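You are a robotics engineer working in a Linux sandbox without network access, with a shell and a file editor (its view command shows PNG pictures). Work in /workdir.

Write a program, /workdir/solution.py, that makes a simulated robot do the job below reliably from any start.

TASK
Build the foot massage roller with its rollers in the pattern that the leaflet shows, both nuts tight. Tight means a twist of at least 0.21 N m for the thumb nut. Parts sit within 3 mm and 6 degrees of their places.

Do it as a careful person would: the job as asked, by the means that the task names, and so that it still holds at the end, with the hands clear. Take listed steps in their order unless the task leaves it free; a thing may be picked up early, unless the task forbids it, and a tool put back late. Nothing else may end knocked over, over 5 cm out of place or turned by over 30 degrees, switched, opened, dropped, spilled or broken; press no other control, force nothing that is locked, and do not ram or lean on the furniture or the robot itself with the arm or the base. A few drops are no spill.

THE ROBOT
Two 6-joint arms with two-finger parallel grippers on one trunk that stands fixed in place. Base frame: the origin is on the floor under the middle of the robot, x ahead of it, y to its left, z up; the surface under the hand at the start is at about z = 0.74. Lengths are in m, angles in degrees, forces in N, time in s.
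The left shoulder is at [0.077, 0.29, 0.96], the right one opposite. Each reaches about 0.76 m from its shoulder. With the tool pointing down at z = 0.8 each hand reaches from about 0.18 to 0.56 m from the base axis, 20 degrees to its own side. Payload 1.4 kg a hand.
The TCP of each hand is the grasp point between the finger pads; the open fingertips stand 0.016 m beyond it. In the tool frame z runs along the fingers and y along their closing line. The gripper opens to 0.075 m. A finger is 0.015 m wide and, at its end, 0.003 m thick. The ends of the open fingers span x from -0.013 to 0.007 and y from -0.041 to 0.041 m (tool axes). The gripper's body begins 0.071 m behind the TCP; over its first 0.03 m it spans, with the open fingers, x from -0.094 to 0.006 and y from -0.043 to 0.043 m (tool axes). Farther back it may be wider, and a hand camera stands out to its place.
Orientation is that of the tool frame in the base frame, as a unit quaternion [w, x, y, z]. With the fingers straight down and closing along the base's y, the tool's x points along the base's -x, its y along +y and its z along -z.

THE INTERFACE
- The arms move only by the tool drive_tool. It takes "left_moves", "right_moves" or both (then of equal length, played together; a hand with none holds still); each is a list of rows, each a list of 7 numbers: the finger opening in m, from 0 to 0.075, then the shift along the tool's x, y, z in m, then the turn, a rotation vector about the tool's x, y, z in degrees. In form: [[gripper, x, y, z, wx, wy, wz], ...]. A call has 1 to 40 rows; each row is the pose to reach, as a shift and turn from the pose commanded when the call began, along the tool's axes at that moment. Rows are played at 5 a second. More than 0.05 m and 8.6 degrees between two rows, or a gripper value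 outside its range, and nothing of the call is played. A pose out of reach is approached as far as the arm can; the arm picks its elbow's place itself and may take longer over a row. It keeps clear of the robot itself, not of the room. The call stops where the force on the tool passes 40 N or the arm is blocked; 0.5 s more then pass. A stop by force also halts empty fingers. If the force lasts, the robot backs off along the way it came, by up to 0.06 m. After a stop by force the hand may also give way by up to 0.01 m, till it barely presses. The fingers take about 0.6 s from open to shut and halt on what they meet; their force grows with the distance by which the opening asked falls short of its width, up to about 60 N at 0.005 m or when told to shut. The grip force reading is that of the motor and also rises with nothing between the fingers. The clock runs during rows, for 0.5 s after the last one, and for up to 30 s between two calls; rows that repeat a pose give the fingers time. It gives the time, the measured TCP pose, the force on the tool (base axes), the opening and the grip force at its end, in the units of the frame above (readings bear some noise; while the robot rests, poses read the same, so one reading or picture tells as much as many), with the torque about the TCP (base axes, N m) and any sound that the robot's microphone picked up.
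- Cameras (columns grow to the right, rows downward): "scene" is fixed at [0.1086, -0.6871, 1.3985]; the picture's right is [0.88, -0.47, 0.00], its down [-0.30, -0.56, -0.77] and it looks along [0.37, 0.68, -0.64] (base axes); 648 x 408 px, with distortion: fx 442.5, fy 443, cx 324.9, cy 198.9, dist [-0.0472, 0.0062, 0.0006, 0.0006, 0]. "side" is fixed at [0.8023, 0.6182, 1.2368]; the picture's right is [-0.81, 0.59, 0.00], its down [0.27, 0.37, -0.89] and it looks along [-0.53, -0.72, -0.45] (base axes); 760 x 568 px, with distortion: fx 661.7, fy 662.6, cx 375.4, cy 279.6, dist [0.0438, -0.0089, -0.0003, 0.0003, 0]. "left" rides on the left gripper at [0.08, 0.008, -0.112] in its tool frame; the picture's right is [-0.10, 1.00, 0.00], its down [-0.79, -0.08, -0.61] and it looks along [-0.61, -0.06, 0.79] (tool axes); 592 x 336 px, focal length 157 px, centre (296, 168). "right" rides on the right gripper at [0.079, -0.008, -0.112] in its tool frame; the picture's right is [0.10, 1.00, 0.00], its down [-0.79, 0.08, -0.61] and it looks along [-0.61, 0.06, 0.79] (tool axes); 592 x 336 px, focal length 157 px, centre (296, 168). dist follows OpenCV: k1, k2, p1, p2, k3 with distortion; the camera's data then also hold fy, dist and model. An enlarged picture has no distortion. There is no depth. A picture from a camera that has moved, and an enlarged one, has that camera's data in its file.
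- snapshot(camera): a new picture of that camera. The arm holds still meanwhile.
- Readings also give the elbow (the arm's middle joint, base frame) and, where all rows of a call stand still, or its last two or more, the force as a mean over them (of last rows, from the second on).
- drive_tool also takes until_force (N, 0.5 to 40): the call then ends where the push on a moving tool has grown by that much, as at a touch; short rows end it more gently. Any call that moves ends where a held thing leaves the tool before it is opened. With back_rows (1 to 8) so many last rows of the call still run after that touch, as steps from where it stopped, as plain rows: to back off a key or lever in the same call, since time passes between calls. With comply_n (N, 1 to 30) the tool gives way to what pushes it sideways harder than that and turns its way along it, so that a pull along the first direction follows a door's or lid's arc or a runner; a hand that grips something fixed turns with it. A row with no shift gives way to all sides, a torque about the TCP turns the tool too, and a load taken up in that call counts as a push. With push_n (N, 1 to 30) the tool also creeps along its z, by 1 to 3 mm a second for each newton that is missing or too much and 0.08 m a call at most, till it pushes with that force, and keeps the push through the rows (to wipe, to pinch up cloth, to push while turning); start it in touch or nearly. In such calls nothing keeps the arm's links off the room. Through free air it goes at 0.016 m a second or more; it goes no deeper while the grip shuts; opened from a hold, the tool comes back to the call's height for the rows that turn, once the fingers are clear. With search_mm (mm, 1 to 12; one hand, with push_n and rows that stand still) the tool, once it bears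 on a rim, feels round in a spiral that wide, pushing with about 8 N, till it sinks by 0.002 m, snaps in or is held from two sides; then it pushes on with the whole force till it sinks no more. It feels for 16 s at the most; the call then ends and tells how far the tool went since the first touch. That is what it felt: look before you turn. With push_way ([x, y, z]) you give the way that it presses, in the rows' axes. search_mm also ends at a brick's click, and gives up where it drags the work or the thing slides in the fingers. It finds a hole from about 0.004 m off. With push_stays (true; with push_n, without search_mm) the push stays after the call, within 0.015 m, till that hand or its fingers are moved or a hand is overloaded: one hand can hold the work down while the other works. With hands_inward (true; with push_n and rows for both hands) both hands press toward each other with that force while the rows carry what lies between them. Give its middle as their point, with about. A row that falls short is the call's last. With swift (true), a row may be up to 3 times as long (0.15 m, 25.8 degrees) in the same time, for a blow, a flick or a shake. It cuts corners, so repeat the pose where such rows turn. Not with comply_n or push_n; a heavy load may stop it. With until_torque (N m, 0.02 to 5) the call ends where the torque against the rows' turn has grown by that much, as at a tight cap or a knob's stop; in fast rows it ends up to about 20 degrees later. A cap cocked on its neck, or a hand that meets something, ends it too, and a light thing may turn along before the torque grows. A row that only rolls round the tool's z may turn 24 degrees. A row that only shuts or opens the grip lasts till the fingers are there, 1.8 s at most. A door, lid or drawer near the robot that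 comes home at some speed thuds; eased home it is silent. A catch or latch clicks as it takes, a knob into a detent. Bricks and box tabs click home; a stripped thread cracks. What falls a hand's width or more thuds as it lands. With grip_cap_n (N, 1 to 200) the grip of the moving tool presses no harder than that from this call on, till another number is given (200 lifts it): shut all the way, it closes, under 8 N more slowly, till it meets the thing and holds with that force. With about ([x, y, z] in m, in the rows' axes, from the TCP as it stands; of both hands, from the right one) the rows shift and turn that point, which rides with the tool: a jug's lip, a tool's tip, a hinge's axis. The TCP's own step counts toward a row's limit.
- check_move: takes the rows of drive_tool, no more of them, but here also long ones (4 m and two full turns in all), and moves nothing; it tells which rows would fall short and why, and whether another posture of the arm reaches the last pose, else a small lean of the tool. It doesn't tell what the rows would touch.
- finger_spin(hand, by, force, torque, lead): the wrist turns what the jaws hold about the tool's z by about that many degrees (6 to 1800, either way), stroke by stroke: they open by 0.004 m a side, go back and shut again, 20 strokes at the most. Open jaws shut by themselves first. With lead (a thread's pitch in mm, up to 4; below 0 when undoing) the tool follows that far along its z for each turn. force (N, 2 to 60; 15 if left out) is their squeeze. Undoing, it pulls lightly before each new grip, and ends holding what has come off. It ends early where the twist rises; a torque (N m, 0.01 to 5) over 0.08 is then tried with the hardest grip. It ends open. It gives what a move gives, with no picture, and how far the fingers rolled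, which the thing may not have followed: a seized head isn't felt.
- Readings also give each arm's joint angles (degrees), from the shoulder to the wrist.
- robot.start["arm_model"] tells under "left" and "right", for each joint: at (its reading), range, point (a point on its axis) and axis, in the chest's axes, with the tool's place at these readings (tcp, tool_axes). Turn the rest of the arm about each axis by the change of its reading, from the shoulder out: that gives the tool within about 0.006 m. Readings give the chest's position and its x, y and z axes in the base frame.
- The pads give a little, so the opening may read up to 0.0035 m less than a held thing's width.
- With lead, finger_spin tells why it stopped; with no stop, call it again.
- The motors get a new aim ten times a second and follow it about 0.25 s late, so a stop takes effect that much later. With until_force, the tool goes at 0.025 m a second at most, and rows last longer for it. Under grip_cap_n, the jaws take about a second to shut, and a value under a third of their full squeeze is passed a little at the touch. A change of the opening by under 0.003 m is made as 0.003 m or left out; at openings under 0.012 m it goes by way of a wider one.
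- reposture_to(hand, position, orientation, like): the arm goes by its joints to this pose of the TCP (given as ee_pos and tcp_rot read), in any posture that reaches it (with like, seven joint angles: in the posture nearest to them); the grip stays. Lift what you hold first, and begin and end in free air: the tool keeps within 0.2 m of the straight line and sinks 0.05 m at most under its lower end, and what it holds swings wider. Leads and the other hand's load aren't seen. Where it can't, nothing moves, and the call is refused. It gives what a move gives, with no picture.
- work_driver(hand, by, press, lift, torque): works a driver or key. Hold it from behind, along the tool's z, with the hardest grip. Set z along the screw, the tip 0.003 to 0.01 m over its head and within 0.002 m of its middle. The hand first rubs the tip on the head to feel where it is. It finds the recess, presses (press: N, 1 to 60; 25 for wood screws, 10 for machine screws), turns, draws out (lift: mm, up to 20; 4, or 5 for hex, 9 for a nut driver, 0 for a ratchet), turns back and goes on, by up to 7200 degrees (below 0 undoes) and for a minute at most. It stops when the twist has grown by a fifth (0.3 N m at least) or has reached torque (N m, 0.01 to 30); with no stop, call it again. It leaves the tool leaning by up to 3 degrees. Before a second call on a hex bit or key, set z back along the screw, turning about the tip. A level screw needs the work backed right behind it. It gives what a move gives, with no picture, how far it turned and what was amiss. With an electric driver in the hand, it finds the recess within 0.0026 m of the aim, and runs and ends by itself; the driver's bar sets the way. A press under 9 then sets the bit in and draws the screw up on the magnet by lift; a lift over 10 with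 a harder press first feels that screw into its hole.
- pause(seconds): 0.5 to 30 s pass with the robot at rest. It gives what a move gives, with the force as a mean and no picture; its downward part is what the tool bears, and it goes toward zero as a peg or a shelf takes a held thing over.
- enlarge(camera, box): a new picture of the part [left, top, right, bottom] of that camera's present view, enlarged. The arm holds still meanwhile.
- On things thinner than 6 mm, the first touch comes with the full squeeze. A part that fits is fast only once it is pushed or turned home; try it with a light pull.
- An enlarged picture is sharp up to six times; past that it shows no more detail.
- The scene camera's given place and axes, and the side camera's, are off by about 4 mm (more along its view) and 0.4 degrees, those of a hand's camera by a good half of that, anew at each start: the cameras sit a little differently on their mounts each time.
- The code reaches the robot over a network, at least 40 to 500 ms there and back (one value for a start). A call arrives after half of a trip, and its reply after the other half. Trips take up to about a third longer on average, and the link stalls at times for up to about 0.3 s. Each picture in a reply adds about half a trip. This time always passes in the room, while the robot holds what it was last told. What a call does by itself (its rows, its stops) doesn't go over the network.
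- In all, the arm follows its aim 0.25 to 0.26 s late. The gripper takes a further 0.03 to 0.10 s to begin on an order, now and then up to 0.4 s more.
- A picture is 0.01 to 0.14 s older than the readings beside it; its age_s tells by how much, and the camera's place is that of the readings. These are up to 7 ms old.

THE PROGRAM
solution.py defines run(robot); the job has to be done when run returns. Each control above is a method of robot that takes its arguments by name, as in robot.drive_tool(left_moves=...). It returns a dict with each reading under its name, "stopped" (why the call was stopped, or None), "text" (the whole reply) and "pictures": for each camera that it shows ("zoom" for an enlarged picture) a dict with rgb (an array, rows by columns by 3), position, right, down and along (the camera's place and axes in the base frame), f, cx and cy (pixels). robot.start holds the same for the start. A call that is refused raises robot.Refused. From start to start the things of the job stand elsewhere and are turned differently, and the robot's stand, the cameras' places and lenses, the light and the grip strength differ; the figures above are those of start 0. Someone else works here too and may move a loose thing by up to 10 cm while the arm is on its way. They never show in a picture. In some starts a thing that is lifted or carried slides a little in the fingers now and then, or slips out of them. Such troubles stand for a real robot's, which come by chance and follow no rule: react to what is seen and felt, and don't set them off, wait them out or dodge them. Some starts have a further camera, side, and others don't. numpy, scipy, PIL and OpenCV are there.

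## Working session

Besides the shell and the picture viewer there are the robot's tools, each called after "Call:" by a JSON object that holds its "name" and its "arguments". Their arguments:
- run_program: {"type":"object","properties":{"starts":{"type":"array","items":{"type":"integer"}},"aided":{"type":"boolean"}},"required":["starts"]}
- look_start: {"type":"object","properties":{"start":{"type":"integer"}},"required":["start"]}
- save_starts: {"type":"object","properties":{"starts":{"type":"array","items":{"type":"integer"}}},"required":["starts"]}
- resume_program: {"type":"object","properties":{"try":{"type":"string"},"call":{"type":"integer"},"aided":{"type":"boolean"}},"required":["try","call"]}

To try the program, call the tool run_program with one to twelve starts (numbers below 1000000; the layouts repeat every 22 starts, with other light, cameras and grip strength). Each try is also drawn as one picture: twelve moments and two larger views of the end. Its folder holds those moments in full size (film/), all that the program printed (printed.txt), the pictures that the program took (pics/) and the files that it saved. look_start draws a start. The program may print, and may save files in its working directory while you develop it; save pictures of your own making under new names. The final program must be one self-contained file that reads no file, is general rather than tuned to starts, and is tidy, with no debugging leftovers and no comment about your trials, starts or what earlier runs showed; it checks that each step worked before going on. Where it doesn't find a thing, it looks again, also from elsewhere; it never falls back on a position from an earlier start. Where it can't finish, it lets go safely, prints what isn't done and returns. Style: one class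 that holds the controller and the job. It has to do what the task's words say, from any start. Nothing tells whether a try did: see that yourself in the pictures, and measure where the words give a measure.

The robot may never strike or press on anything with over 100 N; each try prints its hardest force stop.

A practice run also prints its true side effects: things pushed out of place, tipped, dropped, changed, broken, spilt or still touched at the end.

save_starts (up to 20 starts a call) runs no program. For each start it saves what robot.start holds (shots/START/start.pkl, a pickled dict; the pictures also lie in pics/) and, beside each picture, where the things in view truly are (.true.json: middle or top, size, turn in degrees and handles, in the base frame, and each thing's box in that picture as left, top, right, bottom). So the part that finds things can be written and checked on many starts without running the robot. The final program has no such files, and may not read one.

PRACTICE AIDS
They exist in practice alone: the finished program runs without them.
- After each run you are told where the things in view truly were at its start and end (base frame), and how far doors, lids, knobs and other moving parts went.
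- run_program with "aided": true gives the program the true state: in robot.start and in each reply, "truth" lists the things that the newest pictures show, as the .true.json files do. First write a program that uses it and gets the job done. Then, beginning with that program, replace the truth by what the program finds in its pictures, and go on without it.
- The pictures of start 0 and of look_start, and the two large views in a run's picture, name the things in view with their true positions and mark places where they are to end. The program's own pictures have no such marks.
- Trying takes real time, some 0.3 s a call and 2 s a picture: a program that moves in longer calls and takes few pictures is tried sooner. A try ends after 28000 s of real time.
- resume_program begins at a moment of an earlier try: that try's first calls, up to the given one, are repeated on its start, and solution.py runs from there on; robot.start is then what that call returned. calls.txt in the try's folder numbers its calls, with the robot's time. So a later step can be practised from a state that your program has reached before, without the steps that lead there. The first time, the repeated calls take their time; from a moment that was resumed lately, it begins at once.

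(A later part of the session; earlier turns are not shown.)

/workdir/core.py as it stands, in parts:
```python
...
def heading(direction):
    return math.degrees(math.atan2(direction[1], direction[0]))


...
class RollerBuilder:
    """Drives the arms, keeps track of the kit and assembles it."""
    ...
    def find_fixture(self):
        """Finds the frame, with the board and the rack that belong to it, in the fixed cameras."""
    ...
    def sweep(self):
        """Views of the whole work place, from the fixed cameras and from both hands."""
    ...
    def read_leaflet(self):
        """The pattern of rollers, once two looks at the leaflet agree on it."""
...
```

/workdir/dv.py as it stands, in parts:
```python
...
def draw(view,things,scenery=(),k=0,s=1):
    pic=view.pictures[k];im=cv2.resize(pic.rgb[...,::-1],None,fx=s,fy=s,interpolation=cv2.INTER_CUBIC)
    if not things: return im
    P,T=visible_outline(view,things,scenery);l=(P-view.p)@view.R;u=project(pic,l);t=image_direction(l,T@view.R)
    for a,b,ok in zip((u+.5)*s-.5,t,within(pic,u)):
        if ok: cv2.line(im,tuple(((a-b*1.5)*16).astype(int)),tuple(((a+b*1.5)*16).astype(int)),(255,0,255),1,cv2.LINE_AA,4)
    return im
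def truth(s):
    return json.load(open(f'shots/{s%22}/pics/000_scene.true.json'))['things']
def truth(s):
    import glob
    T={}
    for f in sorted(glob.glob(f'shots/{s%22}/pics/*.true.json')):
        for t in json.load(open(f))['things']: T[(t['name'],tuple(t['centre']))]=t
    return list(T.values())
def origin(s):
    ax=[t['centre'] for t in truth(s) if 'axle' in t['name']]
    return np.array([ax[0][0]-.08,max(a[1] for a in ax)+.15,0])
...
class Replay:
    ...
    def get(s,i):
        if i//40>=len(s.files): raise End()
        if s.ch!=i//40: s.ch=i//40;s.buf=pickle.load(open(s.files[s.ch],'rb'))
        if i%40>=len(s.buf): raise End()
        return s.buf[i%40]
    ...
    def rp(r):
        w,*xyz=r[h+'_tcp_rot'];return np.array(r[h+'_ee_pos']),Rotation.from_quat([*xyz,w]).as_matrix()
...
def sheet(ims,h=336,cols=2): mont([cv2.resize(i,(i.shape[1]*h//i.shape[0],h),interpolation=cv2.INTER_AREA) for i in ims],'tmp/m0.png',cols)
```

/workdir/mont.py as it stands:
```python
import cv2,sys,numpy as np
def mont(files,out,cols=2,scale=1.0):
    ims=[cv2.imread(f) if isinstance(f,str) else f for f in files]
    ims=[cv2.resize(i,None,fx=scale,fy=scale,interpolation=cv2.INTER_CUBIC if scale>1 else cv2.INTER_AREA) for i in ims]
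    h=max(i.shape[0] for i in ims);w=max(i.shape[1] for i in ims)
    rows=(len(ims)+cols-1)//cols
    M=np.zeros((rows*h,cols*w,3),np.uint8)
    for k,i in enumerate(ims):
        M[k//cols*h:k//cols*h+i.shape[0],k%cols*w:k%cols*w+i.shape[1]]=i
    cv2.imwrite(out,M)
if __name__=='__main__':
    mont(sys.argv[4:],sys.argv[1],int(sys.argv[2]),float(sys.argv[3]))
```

```bash
cd /workdir; cat harness.py spy.py x3.py dv.py st.py; cat tmp/ed.py tmp/q1.py tmp/r1.py tmp/r2.py tmp/r3.py tmp/p2.py; ls runs | tail -15; ls shots
```

```text
import pickle, time, traceback, base64, zlib
np.set_printoptions(precision=2, suppress=True, linewidth=200)
MM = np.array([1e3] * 3 + [57.3] * 3)
STATE = None
class Logged:
    def __init__(s, robot):
        s._r = robot; s.Refused = robot.Refused; s.start = robot.start; s.log = [('start', {}, s.pack(robot.start))]; s.n = 0; s.truth = []
    def pack(s, r):
        r = {k: v for k, v in r.items() if k not in ('scene', 'side', 'left', 'right', 'zoom')}
        r['pictures'] = {c: {**p, 'rgb': cv2.imencode('.png', p['rgb'], [cv2.IMWRITE_PNG_COMPRESSION, 1])[1]} for c, p in r.get('pictures', {}).items()}
        return r
    def add(s, *e):
        s.n += 1
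        if s.n % 40 == 0: s.flush(s.n - 40); s.log = []
        s.log.append(e)
    def flush(s, i): pickle.dump(s.log, open('log%04d.pkl' % i, 'wb'))
    def __getattr__(s, name):
        def f(**k):
            try: r = getattr(s._r, name)(**k)
            except s.Refused as e:
                s.add(name, k, {'refused': str(e)}); raise
            s.truth = r.get('truth') or s.truth
            s.add(name, k, s.pack(r)); return r
        return f
STATES = {}; NOTES = []
def dumps(b):
    d = {k: v for k, v in vars(b).items() if k not in ('robot', 'reading', 'views')}
    d['lenses'] = {c: Record(f=l.f, centre=l.centre, size=l.size) for c, l in b.lenses.items()}
    d['stands'] = {c: Record(p=l.p, R=l.R, cov=l.cov) for c, l in b.stands.items()}
    return zlib.compress(pickle.dumps(d))
def mark(b, label=''):
    STATES[b.robot.n] = dumps(b); note(b, 'MARK', label)
def note(b, *a):
    NOTES.append(f"{b.robot.n} t{b.reading['time_s']:.0f} " + ' '.join(f'{x:.2f}' if isinstance(x, float) else str(x) for x in a))
def restore(cls, robot, state=None):
    b = cls.__new__(cls); vars(b).update(pickle.loads(zlib.decompress(state or base64.b64decode(STATE)))); b.robot = robot; b.reading = robot.start
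    if 'time_s' not in b.reading or 'left_ee_pos' not in b.reading: b.reading = robot.pause(seconds=.5)
    return b
def run(robot):
    r = Logged(robot); t = time.time()
    try: main(r)
    except Exception as e: print(repr(e)); NOTES.append(traceback.format_exc()[-900:])
    print('calls', r.n, 'real', round(time.time() - t), 'cpu', round(time.process_time()))
    r.flush(r.n // 40 * 40); pickle.dump(STATES, open('states.pkl', 'wb')); open('notes.txt', 'w').write('\n'.join(NOTES) + '\n')

def feel(b, arm, seat, *more):
    h = arm.hand
    note(b, *more, 'off', (arm.held.p - seat.p) * 1e3 if arm.held else '', 'lag', difference(b.tool(arm), b.aimed(arm)) * MM, b.reading[h + '_wrist_force'], b.opening(arm) * 1e3)
class B(RollerBuilder):
    def choose(b, seat):
        r = thing, take, put = super().choose(seat)
        note(b, 'choose', b.seats.index(seat), thing.kind, 'up' if is_upright(thing) else 'LYING', (thing.p - b.frame.p), take.arm.hand, take.style, take.cost, put.cost, put.lift, round(heading(put.pose[1][:, 1]) - 90)); return r
    def pick(b, thing, hold):
        p = pose_of(thing); b.score = 0
        try: super().pick(thing, hold)
        finally: note(b, 'pick', b.score, b.opening(hold.arm) * 1e3, difference(pose_of(hold.arm.taken[1]), p) * MM if hold.arm.held else '')
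        mark(b, 'held')
    def measure_grip(b, arm, views):
        t = arm.held; p = pose_of(t); super().measure_grip(arm, views); b.views = views
        note(b, ' seen', [v.camera[:2] + '?' * (not v.trusted) for v in views], difference(pose_of(t), p) * MM, t.seen, t.support)
    def line_up(b, arm, seat, e):
        super().line_up(arm, seat, e)
        if seat.axle and seat.entry > .05: RollerBuilder.look_for_part(b, seat, b.views); note(b, ' empty', b.score, b.found.support); seat.part = None
    def settle(b, arm, pose, points, tol=.0012):
        n = b.robot.n; m = b.miss(arm, pose, points); super().settle(arm, pose, points, tol); note(b, ' settle', m * 1e3, b.robot.n - n, b.miss(arm, pose, points) * 1e3)
    def lower(b, arm, seat, lift, *a):
        n = b.robot.n; r = super().lower(arm, seat, lift, *a); feel(b, arm, seat, ' lower', lift * 1e3, r, 'pushed' * (b.robot.n - n - 1)); return r
    def look_for_part(b, seat, views):
        super().look_for_part(seat, views); t = b.found
        note(b, 'part', seat.kind, bool(seat.part), b.score, t.support, t.seen, difference(pose_of(t), pose_of(seat)) * MM)
    def take_stock(b, views):
        r = super().take_stock(views); note(b, 'stock', r, len(b.loose), sum(not s.part for s in b.seats)); return r
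    def twist(b, arm, seat, d):
        n = b.robot.n; r = super().twist(arm, seat, d); note(b, 'twist', d, b.robot.n - n, r); return r
    def plan_stroke(b, seat):
        r = super().plan_stroke(seat); note(b, 'stroke', r[0].hand, len(r[1]), round(math.degrees(math.acos(-r[1][0][1][2, 2])))); return r
    def report(b, e): note(b, 'SETBACK', e); mark(b, 'setback')
    def mount(b, seat): mark(b, b.seats.index(seat)); super().mount(seat)
    def feel_in(b, arm, seat):
        h = b.height(arm, seat); super().feel_in(arm, seat); note(b, 'NOTE search', h * 1e3, b.height(arm, seat) * 1e3)
    def relax(b, arm):
        p = b.tool(arm); f = b.reading[arm.hand + '_wrist_force']; super().relax(arm); note(b, 'NOTE relax', bool(b.reading['stopped']))
    def prepare(b):
        super().prepare(); note(b, 'NOTE', ''.join(s.kind[0] for s in b.seats[4:16]), (b.frame.p * 1e3).astype(int)[:2], len(b.stands))
    def breakaway(b, seat):
        arm, stroke = b.plan_stroke(seat); b.rest(b.other(arm)); arm.gap = NUT_GAP; pose = stroke[len(stroke) // 2]
        b.travel(arm, joints_for(arm.hand, raised(pose, seat.approach), arm.errors)); b.settle(arm, pose, pose[0][None]); b.squeeze(arm, 0); T = []
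        for d in np.arange(1, 12): b.follow(arm, [orbited(pose, seat.p, d)]); T.append(round(-100 * b.reading[arm.hand + '_wrist_torque'][2]))
        note(b, 'NOTE undo', *T); b.squeeze(arm, NUT_GAP); b.glide(arm, raised(b.tool(arm), seat.approach))

def main(robot):
    b = B(robot); b.build()
    if b.seats and all(s.part for s in b.seats):
        mark(b, 'DONE')
        if robot.start.get('truth'): b.breakaway(b.seats[-2]); b.withdraw()
from core import *
import pickle,json,time,sys
from mont import mont
np.set_printoptions(precision=2,suppress=True,linewidth=200)
def load(run): return pickle.load(open(f'runs/{run}/log.pkl','rb'))
def data(p):
    p=dict(p);p['rgb']=cv2.imdecode(p['png'],1)[...,::-1];return p
def mkview(d,cov=None):
    p,R=stated_pose(d);return Record(p=p,R=R,cov=cov,pictures=[picture(d)],blockers=np.zeros((0,18,4)))
def draw(view,things,scenery=(),k=0,s=1):
    pic=view.pictures[k];im=cv2.resize(pic.rgb[...,::-1],None,fx=s,fy=s,interpolation=cv2.INTER_CUBIC)
    if not things: return im
    P,T=visible_outline(view,things,scenery);l=(P-view.p)@view.R;u=project(pic,l);t=image_direction(l,T@view.R)
    for a,b,ok in zip((u+.5)*s-.5,t,within(pic,u)):
        if ok: cv2.line(im,tuple(((a-b*1.5)*16).astype(int)),tuple(((a+b*1.5)*16).astype(int)),(255,0,255),1,cv2.LINE_AA,4)
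    return im
def truth(s):
    return json.load(open(f'shots/{s%22}/pics/000_scene.true.json'))['things']
def truth(s):
    import glob
    T={}
    for f in sorted(glob.glob(f'shots/{s%22}/pics/*.true.json')):
        for t in json.load(open(f))['things']: T[(t['name'],tuple(t['centre']))]=t
    return list(T.values())
def origin(s):
    ax=[t['centre'] for t in truth(s) if 'axle' in t['name']]
    return np.array([ax[0][0]-.08,max(a[1] for a in ax)+.15,0])
def fixture(o):
    return [body('frame',o+BASE_TOP*Z),body('board',o+BOARD_Z*Z),body('rack',o+[.08,-.222,BOARD_Z+.015])]
import glob
class End(BaseException): pass
class Replay:
    class Refused(Exception): pass
    def __init__(s,run,stop=None):
        s.files=sorted(glob.glob(f'runs/{run}/log0*.pkl')+glob.glob(f'runs/{run}/log[1-9]*.pkl'));s.i=0;s.ch=None;s.stop=stop;s.start=s.unpack(s.get(0)[2])
    def get(s,i):
        if i//40>=len(s.files): raise End()
        if s.ch!=i//40: s.ch=i//40;s.buf=pickle.load(open(s.files[s.ch],'rb'))
        if i%40>=len(s.buf): raise End()
        return s.buf[i%40]
    def all(s):
        for i in range(10**6):
            try: yield (i,*s.get(i))
            except End: return
    def unpack(s,r):
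        if 'refused' in r: raise s.Refused(r['refused'])
        return {**r,'pictures':{c:{**p,'rgb':cv2.imdecode(p['rgb'],1)} for c,p in r['pictures'].items()}}
    def __getattr__(s,name):
        def f(**k):
            s.i+=1
            if s.stop and s.i>=s.stop: raise End()
            n,kk,r=s.get(s.i)
            if n!=name or kk.get('camera')!=k.get('camera'): print('DIVERGED',s.i,n,name);raise End()
            return s.unpack(r)
        return f
def crop(v,k,things,centre,r=.028,size=200,scenery=()):
    pic=v.pictures[k];l=(centre-v.p)@v.R;u=project(pic,l)
    if not within(pic,u,5): return None
    s=size/2/(r*pic.f/l[2]);M=np.array([[s,0,size/2-s*u[0]],[0,s,size/2-s*u[1]]])
    im=cv2.warpAffine(pic.rgb[...,::-1],M,(size,size),flags=cv2.INTER_CUBIC)
    if things:
        P,T=visible_outline(v,things,scenery)
        for a in project(pic,(P-v.p)@v.R)*s+M[:,2]:
            if abs(a).max()<1e4: cv2.circle(im,tuple((a*16).astype(int)),16,(255,0,255),-1,cv2.LINE_AA,4)
    return im
def true_things(s,F):
    out=[]
    for t in truth(s):
        if 'roller' in t['name']:
            R=F[0].R@rot_z(math.radians(t['yaw']+90))@rot_y(math.pi/2) if t['tilt'] else np.eye(3)
            out.append(body('axle' if 'axle' in t['name'] else t['name'].split()[0],F[0].R@(t['centre']-origin(s))+F[0].p*[1,1,0],R))
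    return out
def plot(series,w=420,h=200,ylim=None,xlim=None,label=''):
    im=np.full((h,w,3),255,np.uint8);S=[np.array(s,float) if np.ndim(s)==2 else np.c_[np.arange(len(s)),s] for s in series];A=np.concatenate(S)
    lo=np.nanmin(A,0);hi=np.nanmax(A,0)
    if ylim: lo[1],hi[1]=ylim
    if xlim: lo[0],hi[0]=xlim
    f=lambda P:np.c_[(P[:,0]-lo[0])/(hi[0]-lo[0]+1e-9)*(w-10)+5,h-5-(P[:,1]-lo[1])/(hi[1]-lo[1]+1e-9)*(h-10)].astype(np.int32)
    cv2.polylines(im,[f(np.array([[lo[0],0],[hi[0],0]]))],0,(200,200,200))
    for s,c in zip(S,itertools.cycle([(200,0,0),(0,0,220),(0,150,0),(0,0,0),(200,0,200),(0,150,200)])): cv2.polylines(im,[f(s)],0,c,1,cv2.LINE_AA)
    cv2.putText(im,f'{label} y {lo[1]:.2f}..{hi[1]:.2f} x {lo[0]:.1f}..{hi[0]:.1f}',(4,12),0,.4,(0,0,0));cv2.rectangle(im,(0,0),(w-1,h-1),(0,0,0));return im
def jlog(run,h):
    R=Replay(run)
    def rp(r):
        w,*xyz=r[h+'_tcp_rot'];return np.array(r[h+'_ee_pos']),Rotation.from_quat([*xyz,w]).as_matrix()
    cmd=rp(R.start);O=[]
    for i,n,k,r in R.all():
        if n=='drive_tool' and h+'_moves' in k:
            m=k[h+'_moves'][-1];cmd=compose(cmd,(np.array(m[1:4]),rotation(np.radians(m[4:]))))
            O.append((i,np.degrees(inverse(h,*cmd)),np.degrees(inverse(h,*rp(r))),r[h+'_joint angles']))
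    return [np.array(c) for c in zip(*O)]
def play(run,x,g):
    for f in ('harness.py','spy.py',x): exec(open(f).read(),g)
    R=Replay(run);R.truth=[];type(R).n=property(lambda s:s.i)
    st=[l for l in open(f'runs/{run}/solution.py') if l.startswith("STATE = b")]
    if st: exec(st[0],g)
    try: g['main'](R)
    except (End,Setback) as e: print('end',e)
def sheet(ims,h=336,cols=2): mont([cv2.resize(i,(i.shape[1]*h//i.shape[0],h),interpolation=cv2.INTER_AREA) for i in ims],'tmp/m0.png',cols)
import sys,re,glob
import numpy as np
def vec(s): return np.array([float(x) for x in s.split()])
for f in sorted(glob.glob(f'runs/{sys.argv[1]}*/notes.txt')):
    L=open(f).read().split('\n');out=[];cur=None;extra=[];t0=0
    for l in L:
        m=re.match(r'(\d+) t(\d+) +(\S+) ?(.*)',l)
        if not m:
            continue
        n,t,k,r=int(m[1]),int(m[2]),m[3],m[4]
        if k=='choose':
            w=r.split();cur=[w[0]+('L' if 'LYING' in r else '')+':'];out.append(cur)
        elif k=='seen':
            v=vec(re.findall(r'\[([-\d. e]+)\]',r)[0]);s=float(r.split()[-1]);cur.append('s')
            if np.linalg.norm(v[:3])>7 or np.linalg.norm(v[3:])>5 or s<.65: extra.append(f'{n} seen {v} {s}')
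        elif k=='lower': cur.append('.pwW'[r.count('pushed')] if 'True' in r else 'X')
        elif k in('SETBACK','twist','leans','stroke','NOTE') or (k=='stock' and 'False' in r) or (k=='MARK' and 'DONE' in r): extra.append(f'{n} t{t} {k} {r}')
        elif k=='pick' and float(r.split()[0])<.55: extra.append(f'{n} pick {r[:10]}')
        elif k=='empty' and float(r.split()[0])>.33: extra.append(f'{n} empty {r}')
        elif k=='part' and 'True' in r and float(r.split()[2])<.53: extra.append(f'{n} part {r[:28]}')
    print('==',f.split('/')[1],' '.join(''.join(c) for c in out));print('   '+' | '.join(extra))
import sys
def sub(f,a,b):
    s=open('/workdir/src/'+f).read()
    assert s.count(a)==1,(f,s.count(a),a[:60])
    open('/workdir/src/'+f,'w').write(s.replace(a,b))
def between(f,a,z,b):
    s=open('/workdir/src/'+f).read();i=s.index(a);j=s.index(z,i) if z else len(s)
    open('/workdir/src/'+f,'w').write(s[:i]+b+s[j:])
from dv import *
import core,zlib
exec(open('harness.py').read())
def at(run,call):
    R=Replay(run);S=pickle.load(open(f'runs/{run}/states.pkl','rb'))
    j=call
    while 'left_ee_pos' not in R.get(j)[2]: j-=1
    R.start=R.unpack(R.get(j)[2]);R.i=call
    return restore(RollerBuilder,R,S[call])
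if __name__=='__main__':
  import re
  out=[]
  for f in sorted(glob.glob('runs/02[0-4]*/notes.txt')):
    run=f.split('/')[1]
    for l in open(f):
      m=re.match(r'(\d+) t\d+ choose (\d+) (\w+) LYING \[(.*?)\] (\w+)',l)
      if not m: continue
      call=int(m[1]);S=pickle.load(open(f'runs/{run}/states.pkl','rb'));k=max(c for c in S if c<=call)
      b=at(run,k);R=b.robot;p=np.array(m[4].split(),float)+b.frame.p
      t=min(b.loose,key=lambda t:norm(t.p-p))
      if k!=call: continue
      while R.get(R.i+1)[0]=='drive_tool': b.reading=R.drive_tool()
      v=b.register(b.view(m[5],around(t,.02)))
      out.append((run,call,v,t,b.everything(t)));print(run,call,t.kind,v.trusted)
  pickle.dump(out,open('tmp/lying.pkl','wb'))
from dv import *
import resource
exec(open('harness.py').read())
run=sys.argv[1];R=Replay(run);b=RollerBuilder(R)
def ts(views):
    print('rss',resource.getrusage(0).ru_maxrss//1024,time.process_time())
    for v in views:
        for p in v.pictures: p.fields.clear()
    pickle.dump((dumps(b),{k:v for k,v in b.reading.items() if k!='pictures'},views),open(f'tmp/V{run}.pkl','wb'))
    if len(sys.argv)>2: RollerBuilder.take_stock(b,views);print('rss',resource.getrusage(0).ru_maxrss//1024,time.process_time())
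    raise End()
b.take_stock=ts
try: b.prepare()
except End: pass
from dv import *
exec(open('harness.py').read())
ts=None
def loadV(run):
    s,rd,views=pickle.load(open(f'tmp/V{run}.pkl','rb'));import __main__;__main__.ts=None;b=restore(RollerBuilder,Record(start=rd),s);vars(b).pop("take_stock",0);return b,views
if __name__=='__main__':
  for run in sys.argv[1:]:
    b,views=loadV(run);out=[]
    for t in b.loose:
        p=t.p.copy();s=pin_down(views,t,b.everything(t),.001);out.append(f'{s:.2f} {t.support:.2f} {(t.p-p)[:2]*1e3}')
    print(run,*out,sep=' | ')
  ims=[crop(v,k,[t],t.p,.075,170,b.everything(t)) for v in views for k in range(len(v.pictures))]
  sheet([i for i in ims if i is not None],170,6)
from dv import *
class B(RollerBuilder):
    def register(b,v):
        super().register(v);seen=sum(t.seen for t in b.fixture)
        out.append(f"{v.camera[:2] if v.camera in b.stands else ''}{100*sum(t.seen*t.support for t in b.fixture)/max(seen,1):.0f}"+(f"({b.frame.support*100:.0f},{b.board.support*100:.0f},{b.rack.support*100:.0f})" if v.camera in b.stands else ''));return v
for d in sorted(sum([glob.glob(f'runs/{r}*') for r in sys.argv[1:]],[])):
    run=d[5:];R=Replay(run);b=B(R);out=[]
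    try: b.find_fixture();b.sweep()
    except End: pass
    print(run,((b.frame.p-origin(int(run.split('start')[1])))*1e3)[:2].round(),round(heading(b.frame.R[:,0]),1),*out)
from dv import *
import os
exec(open('harness.py').read());exec(open('spy.py').read())
run=sys.argv[1]
R=Replay(run);R.truth=[];type(R).n=property(lambda s:s.i)
f=f'tmp/S{run}.pkl'
if not os.path.exists(f):
    b=B(R);b.prepare();open(f,'wb').write(dumps(b))
b=restore(B,R,open(f,'rb').read())
for seat in b.seats:
    t0=time.time()
    try: thing,take,put=b.choose(seat)
    except Setback as e:
        for thing in [t for t in b.loose if t.kind==seat.kind]:
            note(b,'FAIL',thing.kind,thing.p*1e3,is_upright(thing),[(k[0][0],k[1][0]) for k in b.holds(thing,(HOVER,0))])
    b.loose.remove(thing);seat.part=body(seat.kind,seat.p,seat.R)
    if seat.kind=='nut': b.plan_stroke(seat)
    NOTES[-1]+=' %.1fs'%(time.time()-t0)
print('\n'.join(n.split(' ',2)[2] for n in NOTES))
026_start2
027_start18
028_start2
029_start23
029_start26
029_start28
029_start30
029_start32
029_start33
029_start35
029_start37
029_start38
029_start40
029_start41
029_start42
0
1
10
11
12
13
14
15
16
17
18
19
2
20
21
3
4
5
6
7
8
9
```

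```bash
cd /workdir; cat > tmp/c1.py <<'E'
from dv import *
for s in range(22):
    o=origin(s);T=truth(s)
    L=[(t['name'][:4],np.round(np.array(t['centre'][:2]),3).tolist(),round(t['yaw']+90)%180) for t in T if t['tilt']]
    U=[(t['name'][:4],np.round(np.array(t['centre'][:2]),3).tolist()) for t in T if not t['tilt'] and 'roller' in t['name'] and 'axle' not in t['name'] and t['centre'][2]<.76]
    print(s,o[:2].round(3).tolist(),len(T),'side' if glob.glob(f'shots/{s}/pics/*side*') else '    ',L,U)
E
./py tmp/c1.py; ls runs/029_start28 runs/029_start35; cat runs/029_start35/notes.txt | head
```

```text
0 [0.45, -0.07] 16 side [('flut', [0.299, 0.296], 94), ('knob', [0.591, 0.201], 177)] []
1 [0.4, -0.02] 16 side [('flut', [0.21, 0.036], 4), ('ribb', [0.205, 0.215], 179)] []
2 [0.45, 0.08] 16 side [('ribb', [0.259, 0.233], 8), ('flut', [0.48, 0.44], 81), ('knob', [0.559, 0.444], 95), ('ribb', [0.316, 0.436], 97), ('flut', [0.26, 0.026], 4)] []
3 [0.45, -0.07] 16 side [('knob', [0.527, 0.296], 91)] []
4 [0.4, 0.03] 16 side [('ribb', [0.211, 0.349], 3), ('knob', [0.21, 0.223], 3)] []
5 [0.4, -0.12] 16 side [('flut', [0.343, 0.24], 91), ('knob', [0.222, 0.183], 0)] []
6 [0.5, 0.08] 16 side [('knob', [0.391, 0.451], 85), ('knob', [0.313, 0.237], 166), ('ribb', [0.566, 0.438], 62), ('flut', [0.637, 0.399], 4)] []
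7 [0.4, -0.12] 16 side [('ribb', [0.21, 0.118], 3), ('knob', [0.418, 0.237], 90)] []
8 [0.55, 0.03] 16 side [('ribb', [0.372, 0.07], 176), ('flut', [0.367, 0.142], 4)] []
9 [0.5, -0.07] 16 side [('ribb', [0.314, 0.221], 10), ('knob', [0.315, 0.163], 178), ('ribb', [0.509, 0.284], 78), ('ribb', [0.571, 0.3], 86)] []
10 [0.45, 0.08] 16 side [('knob', [0.6, 0.375], 177), ('knob', [0.426, 0.442], 83), ('ribb', [0.26, 0.233], 8)] []
11 [0.5, -0.02] 16 side [('flut', [0.323, 0.235], 2), ('ribb', [0.303, 0.309], 129)] []
12 [0.5, -0.12] 16 side [('ribb', [0.655, 0.19], 175), ('knob', [0.509, 0.253], 82), ('ribb', [0.31, -0.152], 2)] []
13 [0.45, -0.02] 16 side [('knob', [0.259, 0.206], 177)] []
14 [0.4, -0.12] 16 side [('ribb', [0.484, 0.232], 91), ('ribb', [0.201, 0.027], 175)] []
15 [0.4, -0.12] 16 side [('flut', [0.22, 0.086], 172), ('ribb', [0.552, 0.111], 168)] []
16 [0.5, 0.03] 16 side [('knob', [0.307, 0.118], 6)] []
17 [0.4, -0.12] 16 side [('ribb', [0.221, -0.072], 1), ('flut', [0.22, 0.115], 6), ('ribb', [0.219, -0.006], 178)] []
18 [0.55, 0.03] 16 side [('ribb', [0.367, 0.3], 0), ('ribb', [0.354, 0.179], 1), ('knob', [0.393, 0.392], 94)] []
19 [0.45, 0.03] 16 side [('ribb', [0.262, 0.249], 4), ('knob', [0.604, 0.28], 176), ('flut', [0.264, -0.089], 7)] []
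20 [0.45, -0.12] 16 side [('knob', [0.464, 0.243], 92), ('ribb', [0.264, 0.155], 6)] []
21 [0.4, -0.02] 16 side [('ribb', [0.303, 0.345], 89), ('knob', [0.394, 0.342], 86)] []
runs/029_start28:
calls.txt
film
film.png
log0000.pkl
log0040.pkl
log0080.pkl
log0120.pkl
log0160.pkl
log0200.pkl
log0240.pkl
log0280.pkl
log0320.pkl
log0360.pkl
log0400.pkl
log0440.pkl
log0480.pkl
log0520.pkl
log0560.pkl
log0600.pkl
log0640.pkl
log0680.pkl
log0720.pkl
log0760.pkl
log0800.pkl
log0840.pkl
log0880.pkl
log0920.pkl
log0960.pkl
log1000.pkl
log1040.pkl
notes.txt
pics
printed.txt
solution.py
states.pkl

runs/029_start35:
calls.txt
film
film.png
log0000.pkl
log0040.pkl
notes.txt
pics
printed.txt
solution.py
states.pkl
```

View /workdir/shots/6/pics/000_side.png

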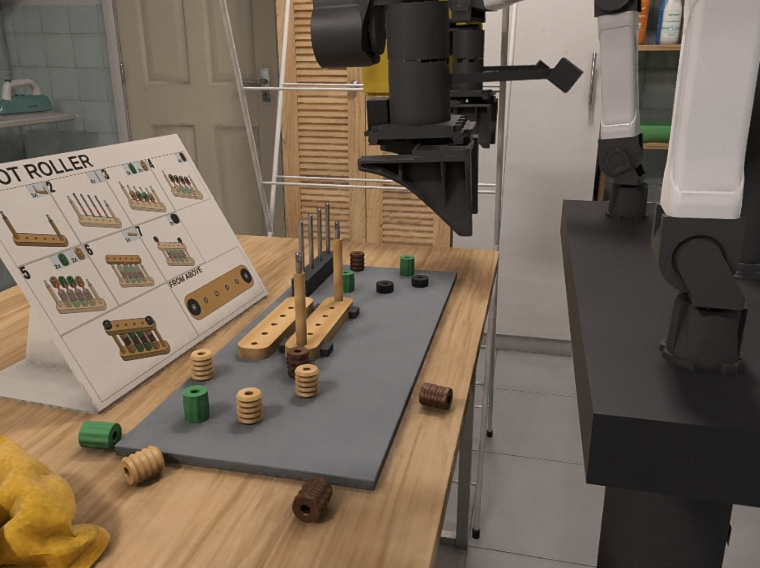

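```bash
cd /workdir; cat > tmp/b1.py <<'E'
from dv import *
import core
run=sys.argv[1];R=Replay(run);b=RollerBuilder(R);ims=[]
fl=core.find_leaflet;rp=core.read_pattern;oldfit=core.fit
last=[]
def fit2(v,t,s,r): oldfit(v,t,s,r);last[:]=t
core.fit=fit2
def f2(v,board):
    r=fl(v,board);t=last[0];print('leaf',bool(r),t.support,t.p,heading(t.R[:,0]));ims.append(draw(v,[t]));return r
def r2(v,l,s):
    r=rp(v,l,s);print('pat',r);ims.append(draw(v,[],k=-1));V.append((v,l,s));return r
V=[]
core.find_leaflet=f2;core.read_pattern=r2
try: b.find_fixture();b.sweep();b.read_leaflet()
except (End,Setback) as e: print(e)
pickle.dump(V,open(f'tmp/L{run}.pkl','wb'))
sheet(ims[:12],250,3)
E
./py tmp/b1.py 029_start35
```

```text
leaf False 0.7771084337349398 [0.61 0.03 0.75] -1.308778250626838
leaf False 0.7169811320754716 [0.61 0.03 0.74] -1.2984499879708247
leaf False 0.7354838709677419 [0.61 0.03 0.74] -1.4480086770147813
leaf False 0.7467532467532467 [0.61 0.03 0.74] -1.7303202317007942
leaf True 0.6964285714285714 [0.61 0.03 0.75] -3.0894375925517408
pat [['ribbed', 'fluted', 'fluted', 'ribbed'], ['knobbly', 'knobbly', 'knobbly', 'knobbly'], ['ribbed', 'fluted', 'fluted', 'ribbed']]
leaf False 0.7716049382716049 [0.61 0.03 0.75] -3.015864857475346
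leaf False 0.8136645962732919 [0.6  0.03 0.75] -2.70353461106526
leaf False 0.9015544041450777 [0.6  0.03 0.75] -2.993903535876944
the leaflet could not be read
```

View /workdir/tmp/m0.png

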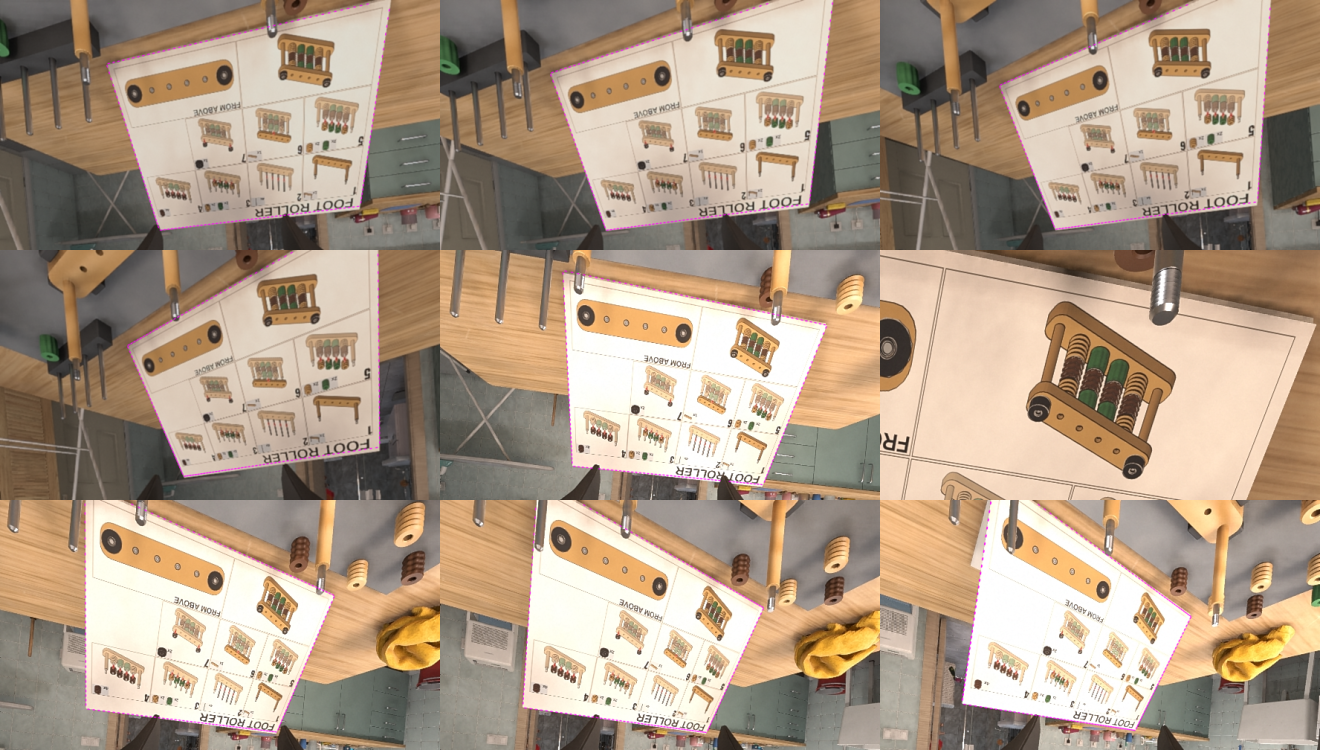

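```bash
cd /workdir; cat tmp/pic.py tmp/tx.py tmp/ls.py tmp/dr.py; grep -n -B4 SETBACK runs/029_start{28,37,40,26,30,33,23,32}/notes.txt | cut -c1-220 | sed 's/runs.029_start//; s/.notes.txt//' | grep -v "can be brought" | head -90
```

```text
from dv import *
ims=[]
for a in sys.argv[1:]:
    run,ks=a.split(':');R=Replay(run)
    for k in ks.split(','): ims.append(cv2.imdecode(R.get(int(k))[2]['pictures']['zoom']['rgb'],1)[...,::-1].copy())
sheet(ims,260,2 if len(ims)<=4 else 3)
from dv import *
for a in sys.argv[1:]:
    run,ks=a.split(':');R=Replay(run)
    for i in ks.split(','):
        n,k,r=R.get(int(i));h=list(k)[0].split('_')[0]
        print(run,i,[(a,np.shape(v)) for a,v in k.items()],' | '.join(l for l in r['text'].split('\n') if not any(w in l for w in ('force','torque:','gap','chest','icture','elbow','time','_rot','allow')) and not l.startswith('left_' if h=='right' else 'right_'))[:600])
from dv import *
R=Replay(sys.argv[1])
print(' '.join(f"{i}{n[0]}{(k.get('camera') or list(k)[0])[:2]}" for i,n,k,r in R.all() if int(sys.argv[2])<=i<=int(sys.argv[3])))
from dv import *
run=sys.argv[1];a,z=int(sys.argv[2]),int(sys.argv[3]);R=Replay(run)
def pose(r,h):
    w,*xyz=r[h+'_tcp_rot'];return np.array(r[h+'_ee_pos']),Rotation.from_quat([*xyz,w]).as_matrix()
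C={h:pose(R.start,h) for h in SIDE};MM=np.array([1e3]*3+[57.3]*3)
for i,n,k,r in R.all():
    if n!='drive_tool' or 'refused' in r: continue
    h=list(k)[0].split('_')[0];row=np.array(k[h+'_moves'][-1])
    C[h]=compose(C[h],(row[1:4],rotation(np.radians(row[4:]))))
    d=difference(pose(r,h),C[h])*MM
    if r['stopped']: C[h]=pose(r,h)
    if a<=i<=z: print(i,h[0],len(k[h+'_moves']),round(row[0]*1e3),d,r[h+'_wrist_force'],r[h+'_wrist_torque'],(r['stopped'] or '')[:30])
    if i>z: break
28-71-281 t349 part axle True 0.74 0.95 158 [-0.09 -0.2   0.38  0.09  0.01 -0.  ]
28-72-281 t349 MARK 4
28-73-281 t349 choose 4 ribbed up [ 0.    0.25 -0.  ] left (10, 0.008, 0) 2.06 5.09 0.04 -81
28-74-285 t360 pick 0.04 38.00 
28:75:285 t360 SETBACK the ribbed is no longer where it was
--
28-105-385 t531 MARK 6
28-106-385 t531 choose 6 fluted up [-0.07 -0.29 -0.  ] right (40, 0.008, 0) 2.06 5.24 0.05 80
28-107-392 t547 NOTE relax True
28-108-393 t550 pick 0.87 38.00 
28:109:393 t550 SETBACK something is in the right hand's way
--
28-126-465 t658 MARK 7
28-127-465 t658 choose 7 ribbed up [ 0.1   0.17 -0.  ] left (20, 0.008, 0) 1.85 4.89 0.05 -81
28-128-473 t676 NOTE relax True
28-129-474 t678 pick 0.70 38.90 
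28:130:474 t678 SETBACK something is in the left hand's way
--
28-210-713 t1051  lower 68.00 True pushed off [-0.69 -2.59 63.35] lag [-0.71 -0.11 -4.51  0.54  0.69 -0.41] [-0.9, 0.7, 0.2] 26.30
28-211-714 t1053  lower 43.00 True  off [-0.93 -2.91 42.29] lag [-0.04 -1.05 -0.66 -0.04  0.02  0.01] [0.5, 0.1, 2.0] 26.30
28-212-715 t1055  lower 36.00 True  off [-0.43 -2.77 35.46] lag [ 0.55 -0.1  -0.47  0.02 -0.1   0.03] [-0.5, 0.4, 1.4] 26.30
28-213-721 t1058 part knobbly False 0.69 0.89 123 [-0.62  2.42  0.35 -1.48 -0.22  0.  ]
28:214:721 t1058 SETBACK the knobbly is not seen in its place
--
28-240-823 t1214  lower 11.00 True  off [-3.09 -0.33 13.16] lag [-1.67 -0.8   2.2  -0.19  0.26  0.04] [0.3, 0.2, 1.3] 26.30
28-241-825 t1217  lower 0.00 True pushed off [-0.46  0.26  0.51] lag [ 2.66  0.6   0.56 -0.24 -0.13  0.05] [-2.6, -1.6, 0.9] 26.30
28-242-831 t1220 part fluted True 0.57 0.79 117 [-0.17  0.63  0.49 -0.37  0.31 -0.  ]
28-243-831 t1220 MARK 14
28-245-831 t1220 MARK setback
28-246-874 t1285 part fluted False 0.27 0.48 444 [ 0.03 -0.34  0.7  -0.71  0.12  0.  ]
28-247-874 t1285 stock False 4 5
28-249-874 t1285 MARK setback
28-250-916 t1367 part fluted False 0.26 0.48 446 [ 0.03 -0.06  0.84 -0.4   0.36  0.  ]
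28-251-916 t1367 stock True 5 5
28-253-916 t1367 MARK setback
28-254-958 t1452 part fluted False 0.27 0.48 442 [ 0.02 -0.13  0.9  -0.34  0.26 -0.  ]
28-255-958 t1452 stock True 5 5
28-257-958 t1452 MARK setback
28-258-1000 t1517 part fluted False 0.26 0.46 436 [ 0.01 -0.34  0.74 -0.73  0.01 -0.  ]
28-259-1000 t1517 stock True 5 5
28-261-1000 t1517 MARK setback
28-262-1044 t1585 part fluted False 0.26 0.47 435 [-0.15 -0.13  0.91  0.64 -0.47 -0.  ]
28-263-1044 t1585 stock True 5 5
--
37-118-340 t412 MARK 8
37-119-340 t412 choose 8 knobbly up [ 0.03 -0.3  -0.  ] right (20, 0.008, 0) 1.87 3.17 0.01 80
37-120-346 t428  settle 10.62 1 0.85
37-121-347 t430 pick 0.80 0.00 
37:122:347 t430 SETBACK the knobbly is not between the fingers
--
37-216-600 t788  lower 36.00 True  off [ 0.39  0.6  35.52] lag [-0.09  0.42 -0.37  0.11  0.17 -0.04] [-1.0, 0.4, 1.0] 26.30
37-217-601 t790  lower 24.00 True  off [-0.2   0.67 23.89] lag [-0.52  0.04  0.02  0.18  0.19 -0.06] [1.3, -0.1, 1.6] 26.30
37-218-607 t792 part fluted True 0.59 0.84 101 [-0.21  0.11  0.28  0.11 -0.   -0.  ]
37-219-607 t792 MARK 15
37-221-607 t792 MARK setback
37-222-650 t852 part ribbed False 0.21 0.43 547 [-0.09  1.41  1.14  0.62 -0.01  0.  ]
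37-223-650 t852 stock True 4 4
37-225-650 t852 MARK setback
37-226-692 t911 part ribbed False 0.19 0.41 562 [-0.26  1.2   0.63 -0.18  0.01  0.  ]
37-227-692 t911 stock True 4 4
37-229-692 t911 MARK setback
37-230-734 t969 part ribbed False 0.21 0.44 563 [-0.21  1.47  1.06  0.58  0.07 -0.  ]
37-231-734 t969 stock True 4 4
37-233-734 t969 MARK setback
37-234-776 t1028 part ribbed False 0.19 0.41 556 [-0.12  1.22  1.03 -0.03  0.48  0.  ]
37-235-776 t1028 stock True 4 4
37-237-776 t1028 MARK setback
37-238-818 t1088 part ribbed False 0.19 0.39 550 [0.12 0.91 0.91 0.18 0.84 0.  ]
37-239-818 t1088 stock True 4 4
--
40-303-993 t1467  seen ['le', 'ri', 'sc', 'si'] [-0.62 -0.1   2.1   0.65 -0.76  0.  ] 68 0.81
40-304-999 t1472 part nut True 0.66 0.80 61 [-0.15  0.69  7.8  -0.15 -0.78 -0.  ]
40-305-999 t1472 stroke right 16 40
40-306-1005 t1479 part nut True 0.68 0.84 104 [-0.1   0.32  7.89  0.91 -0.09  0.  ]
40:307:1008 t1488 SETBACK the nut is not between the fingers
--
26-98-319 t434 part fluted True 0.65 0.87 110 [ 0.1   0.76  0.2   0.12 -0.1  -0.  ]
26-99-319 t434 MARK 6
26-100-319 t434 choose 6 fluted up [ 0.03 -0.2  -0.  ] right (20, 0.008, 0) 1.87 4.20 0.04 80
26-101-323 t449 pick 0.13 37.90 
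26:102:323 t449 SETBACK the fluted is no longer where it was
--
23-78-257 t323 part ribbed True 0.52 0.82 147 [-0.65 -0.32  0.4   0.09  0.27  0.  ]
23-79-257 t323 MARK 5
23-80-257 t323 choose 5 fluted up [ 0.1   0.16 -0.  ] left (20, 0.008, 0) 1.87 4.21 0.04 -80
23-81-261 t334 pick 0.09 38.00 
23:82:261 t334 SETBACK the fluted is no longer where it was
--
32-157-424 t599  lower 43.00 True  off [-0.46 -0.08 42.07] lag [-0.62  0.5  -0.89 -0.01 -0.04  0.04] [0.9, -1.0, 0.4] 26.90
32-158-425 t601  lower 36.00 True  off [-1.15  0.73 35.18] lag [-0.67  0.78 -0.79 -0.13 -0.14  0.06] [-0.2, -0.3, 1.6] 26.90
```

```bash
cd /workdir; ./py tmp/dr.py 029_start28 386 393; ./py tmp/dr.py 029_start28 466 474;  ./py tmp/dr.py 029_start37 341 347; ./py tmp/dr.py 029_start40 1000 1010; ./py tmp/tx.py 029_start40:1007,1008,1009 029_start37:347; sed -n 107,135p runs/029_start28/notes.txt | grep -E "choose|stock"; sed -n 122,128p runs/029_start37/notes.txt; cat > tmp/g1.py <<'E'
from dv import *
R=Replay(sys.argv[1])
for i in range(int(sys.argv[2]),int(sys.argv[3])):
    n,k,r=R.get(i)
    if n=='drive_tool': h=list(k)[0].split('_')[0];print(i,r['time_s'],len(k[h+'_moves']),k[h+'_moves'][-1][0],r[h+'_finger_gap'],r[h+'_grip_force'])
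E
./py tmp/g1.py 029_start40 1000 1011
```

```text
386 l 13 36 [-0.67  0.82 -2.71 -0.11  1.46  0.11] [1.3, 2.0, 1.2] [0.01, 0.08, 0.05] 
387 r 8 38 [ 4.24 -0.23  2.    0.26 -0.5   0.36] [-0.1, -0.1, 2.6] [-0.03, 0.04, 0.03] 
390 r 3 38 [ 2.1   0.57  2.78  0.08 -0.53  0.36] [-1.1, 0.3, 2.1] [0.0, 0.09, 0.03] 
391 r 4 38 [ 0.08 -0.61  2.14  0.19 -0.02 -0.22] [-0.4, 0.8, 1.8] [-0.03, 0.03, -0.05] 
392 r 2 38 [-19.26  -4.63 -15.79  -0.86   4.6   -0.11] [0.2, 0.4, -0.1] [-0.01, -0.07, 0.0] stopped in row 1 (right hand):
393 r 7 38 [-3.97 -2.   -8.75 -0.32  1.26 -0.51] [-0.1, 0.8, -2.4] [-0.01, -0.05, -0.05] 
466 r 13 36 [-0.61 -0.02 -5.71 -0.4   0.98  0.19] [0.2, 0.5, -0.1] [-0.01, 0.06, 0.01] 
467 l 12 38 [-5.62  2.99 -4.36 -0.68  1.18 -0.2 ] [-4.9, 1.0, 0.6] [-0.01, -0.02, -0.04] 
470 l 3 38 [-5.18  4.32 -4.05 -0.54  1.53 -0.05] [-1.0, 0.8, 0.7] [-0.04, 0.06, -0.06] 
471 l 4 38 [-1.77  2.61  0.74 -0.52  0.97 -0.31] [0.5, 0.1, 1.2] [0.0, 0.04, -0.04] 
472 l 2 38 [ -8.85   2.67 -18.13  -0.01   2.62  -0.26] [5.3, -0.3, 0.2] [0.0, 0.1, -0.05] 
473 l 2 38 [-25.36   3.81 -43.31   0.19   6.53  -0.34] [5.7, -0.7, 1.7] [0.03, 0.12, -0.02] stopped in row 1 (left hand): 
474 l 7 38 [ -6.48   2.66 -12.56   0.57   0.81   0.45] [1.4, 0.8, -2.3] [0.02, -0.03, -0.01] 
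341 l 14 36 [ 1.   -0.83 -1.07  0.48  0.51  0.3 ] [1.2, -0.4, 2.0] [0.05, 0.03, 0.04] 
342 r 13 38 [ 0.53  1.42  4.19  0.02 -0.52  0.48] [0.3, -0.6, 0.2] [-0.01, -0.01, 0.05] 
345 r 4 38 [ 2.71  0.44  5.87 -0.14 -0.75  0.47] [0.6, -0.7, 0.9] [0.03, 0.01, 0.02] 
346 r 5 38 [ 3.28 -1.82  6.51 -0.5  -0.26 -0.56] [-0.1, 1.0, 0.9] [0.0, 0.04, -0.04] 
347 r 2 0 [ 2.88 -2.02  5.91 -0.5  -0.26 -0.56] [0.5, -0.1, 1.6] [-0.04, 0.03, -0.05] 
1000 r 8 44 [ -9.6    7.1  -11.57   1.26  -1.92   1.23] [3.3, 2.4, -0.1] [-0.02, 0.05, -0.04] 
1001 r 3 44 [-10.86   6.38 -15.44   1.72  -2.35   1.22] [-0.3, 0.5, -1.3] [0.02, -0.05, -0.04] 
1006 r 3 44 [-7.59  9.01  8.6   2.57 -3.79  1.76] [0.0, 0.5, 1.3] [0.0, 0.02, -0.03] 
1007 r 11 44 [-9.57  7.83  2.18  2.07 -3.75  1.29] [-8.0, -1.8, -2.2] [-0.01, -0.04, -0.05] 
1008 r 2 0 [-7.87  7.33  3.98  2.25 -3.63  1.42] [-6.3, -1.1, -1.6] [-0.01, -0.01, -0.02] 
1009 r 2 12 [-8.17  8.33  4.28  2.33 -3.46  1.66] [-4.5, -0.2, -0.7] [0.03, -0.05, -0.03] 
1010 r 12 12 [ -6.55  -0.03 -20.55   1.98  -2.52   2.16] [2.7, 0.2, 1.9] [-0.04, 0.06, 0.05] 
029_start40 1007 [('right_moves', (11, 7))] right_ee_pos: [0.5509, -0.0597, 0.9272] | right_joint angles: [18.6, 50.5, 0.0, 48.8, 59.1, 52.1, -64.9]
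029_start40 1008 [('right_moves', (2, 7))] right_ee_pos: [0.5526, -0.0602, 0.929] | right_joint angles: [18.5, 51.4, 0.0, 46.7, 60.6, 51.8, -65.2]
029_start40 1009 [('right_moves', (2, 7))] right_ee_pos: [0.5523, -0.0592, 0.9293] | right_joint angles: [18.5, 51.4, 0.0, 46.7, 60.6, 51.6, -65.1]
029_start37 347 [('right_moves', (2, 7))] right_ee_pos: [0.4255, -0.41, 0.7764] | right_joint angles: [-15.6, 32.0, 0.0, 112.6, 17.7, 93.4, 3.1]
436 t612 stock True 13 13
436 t612 choose 6 fluted up [ 0.01 -0.18 -0.  ] right (40, 0.008, 0) 2.07 5.23 0.05 80
465 t658 choose 7 ribbed up [ 0.1   0.17 -0.  ] left (20, 0.008, 0) 1.85 4.89 0.05 -81
518 t742 stock True 12 12
518 t742 choose 7 ribbed up [-0.04  0.18 -0.  ] left (20, 0.008, 0) 1.86 4.88 0.05 -81
347 t430 SETBACK the knobbly is not between the fingers
347 t430 MARK setback
391 t488 part knobbly False 0.23 0.44 526 [-0.09 -0.15  0.66 -0.43 -0.52  0.  ]
391 t488 stock True 11 11
391 t488 choose 8 knobbly up [ 0.01 -0.21 -0.  ] right (20, 0.008, 0) 1.87 3.17 0.01 80
397 t506  settle 10.13 2 0.35
399 t510 pick 0.88 26.60 [ 0.09  0.42 -0.02  0.   -0.   -0.  ]
1000 1477.6 8 0.044 0.0441 0.0
1001 1479.1 3 0.044 0.0441 0.1
1006 1483.5 3 0.044 0.0441 0.0
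1007 1486.7 11 0.044 0.0441 0.1
1008 1488.2 2 0.0 0.0 44.8
1009 1489.7 2 0.012 0.0121 0.1
1010 1493.1 12 0.012 0.0121 0.1
```

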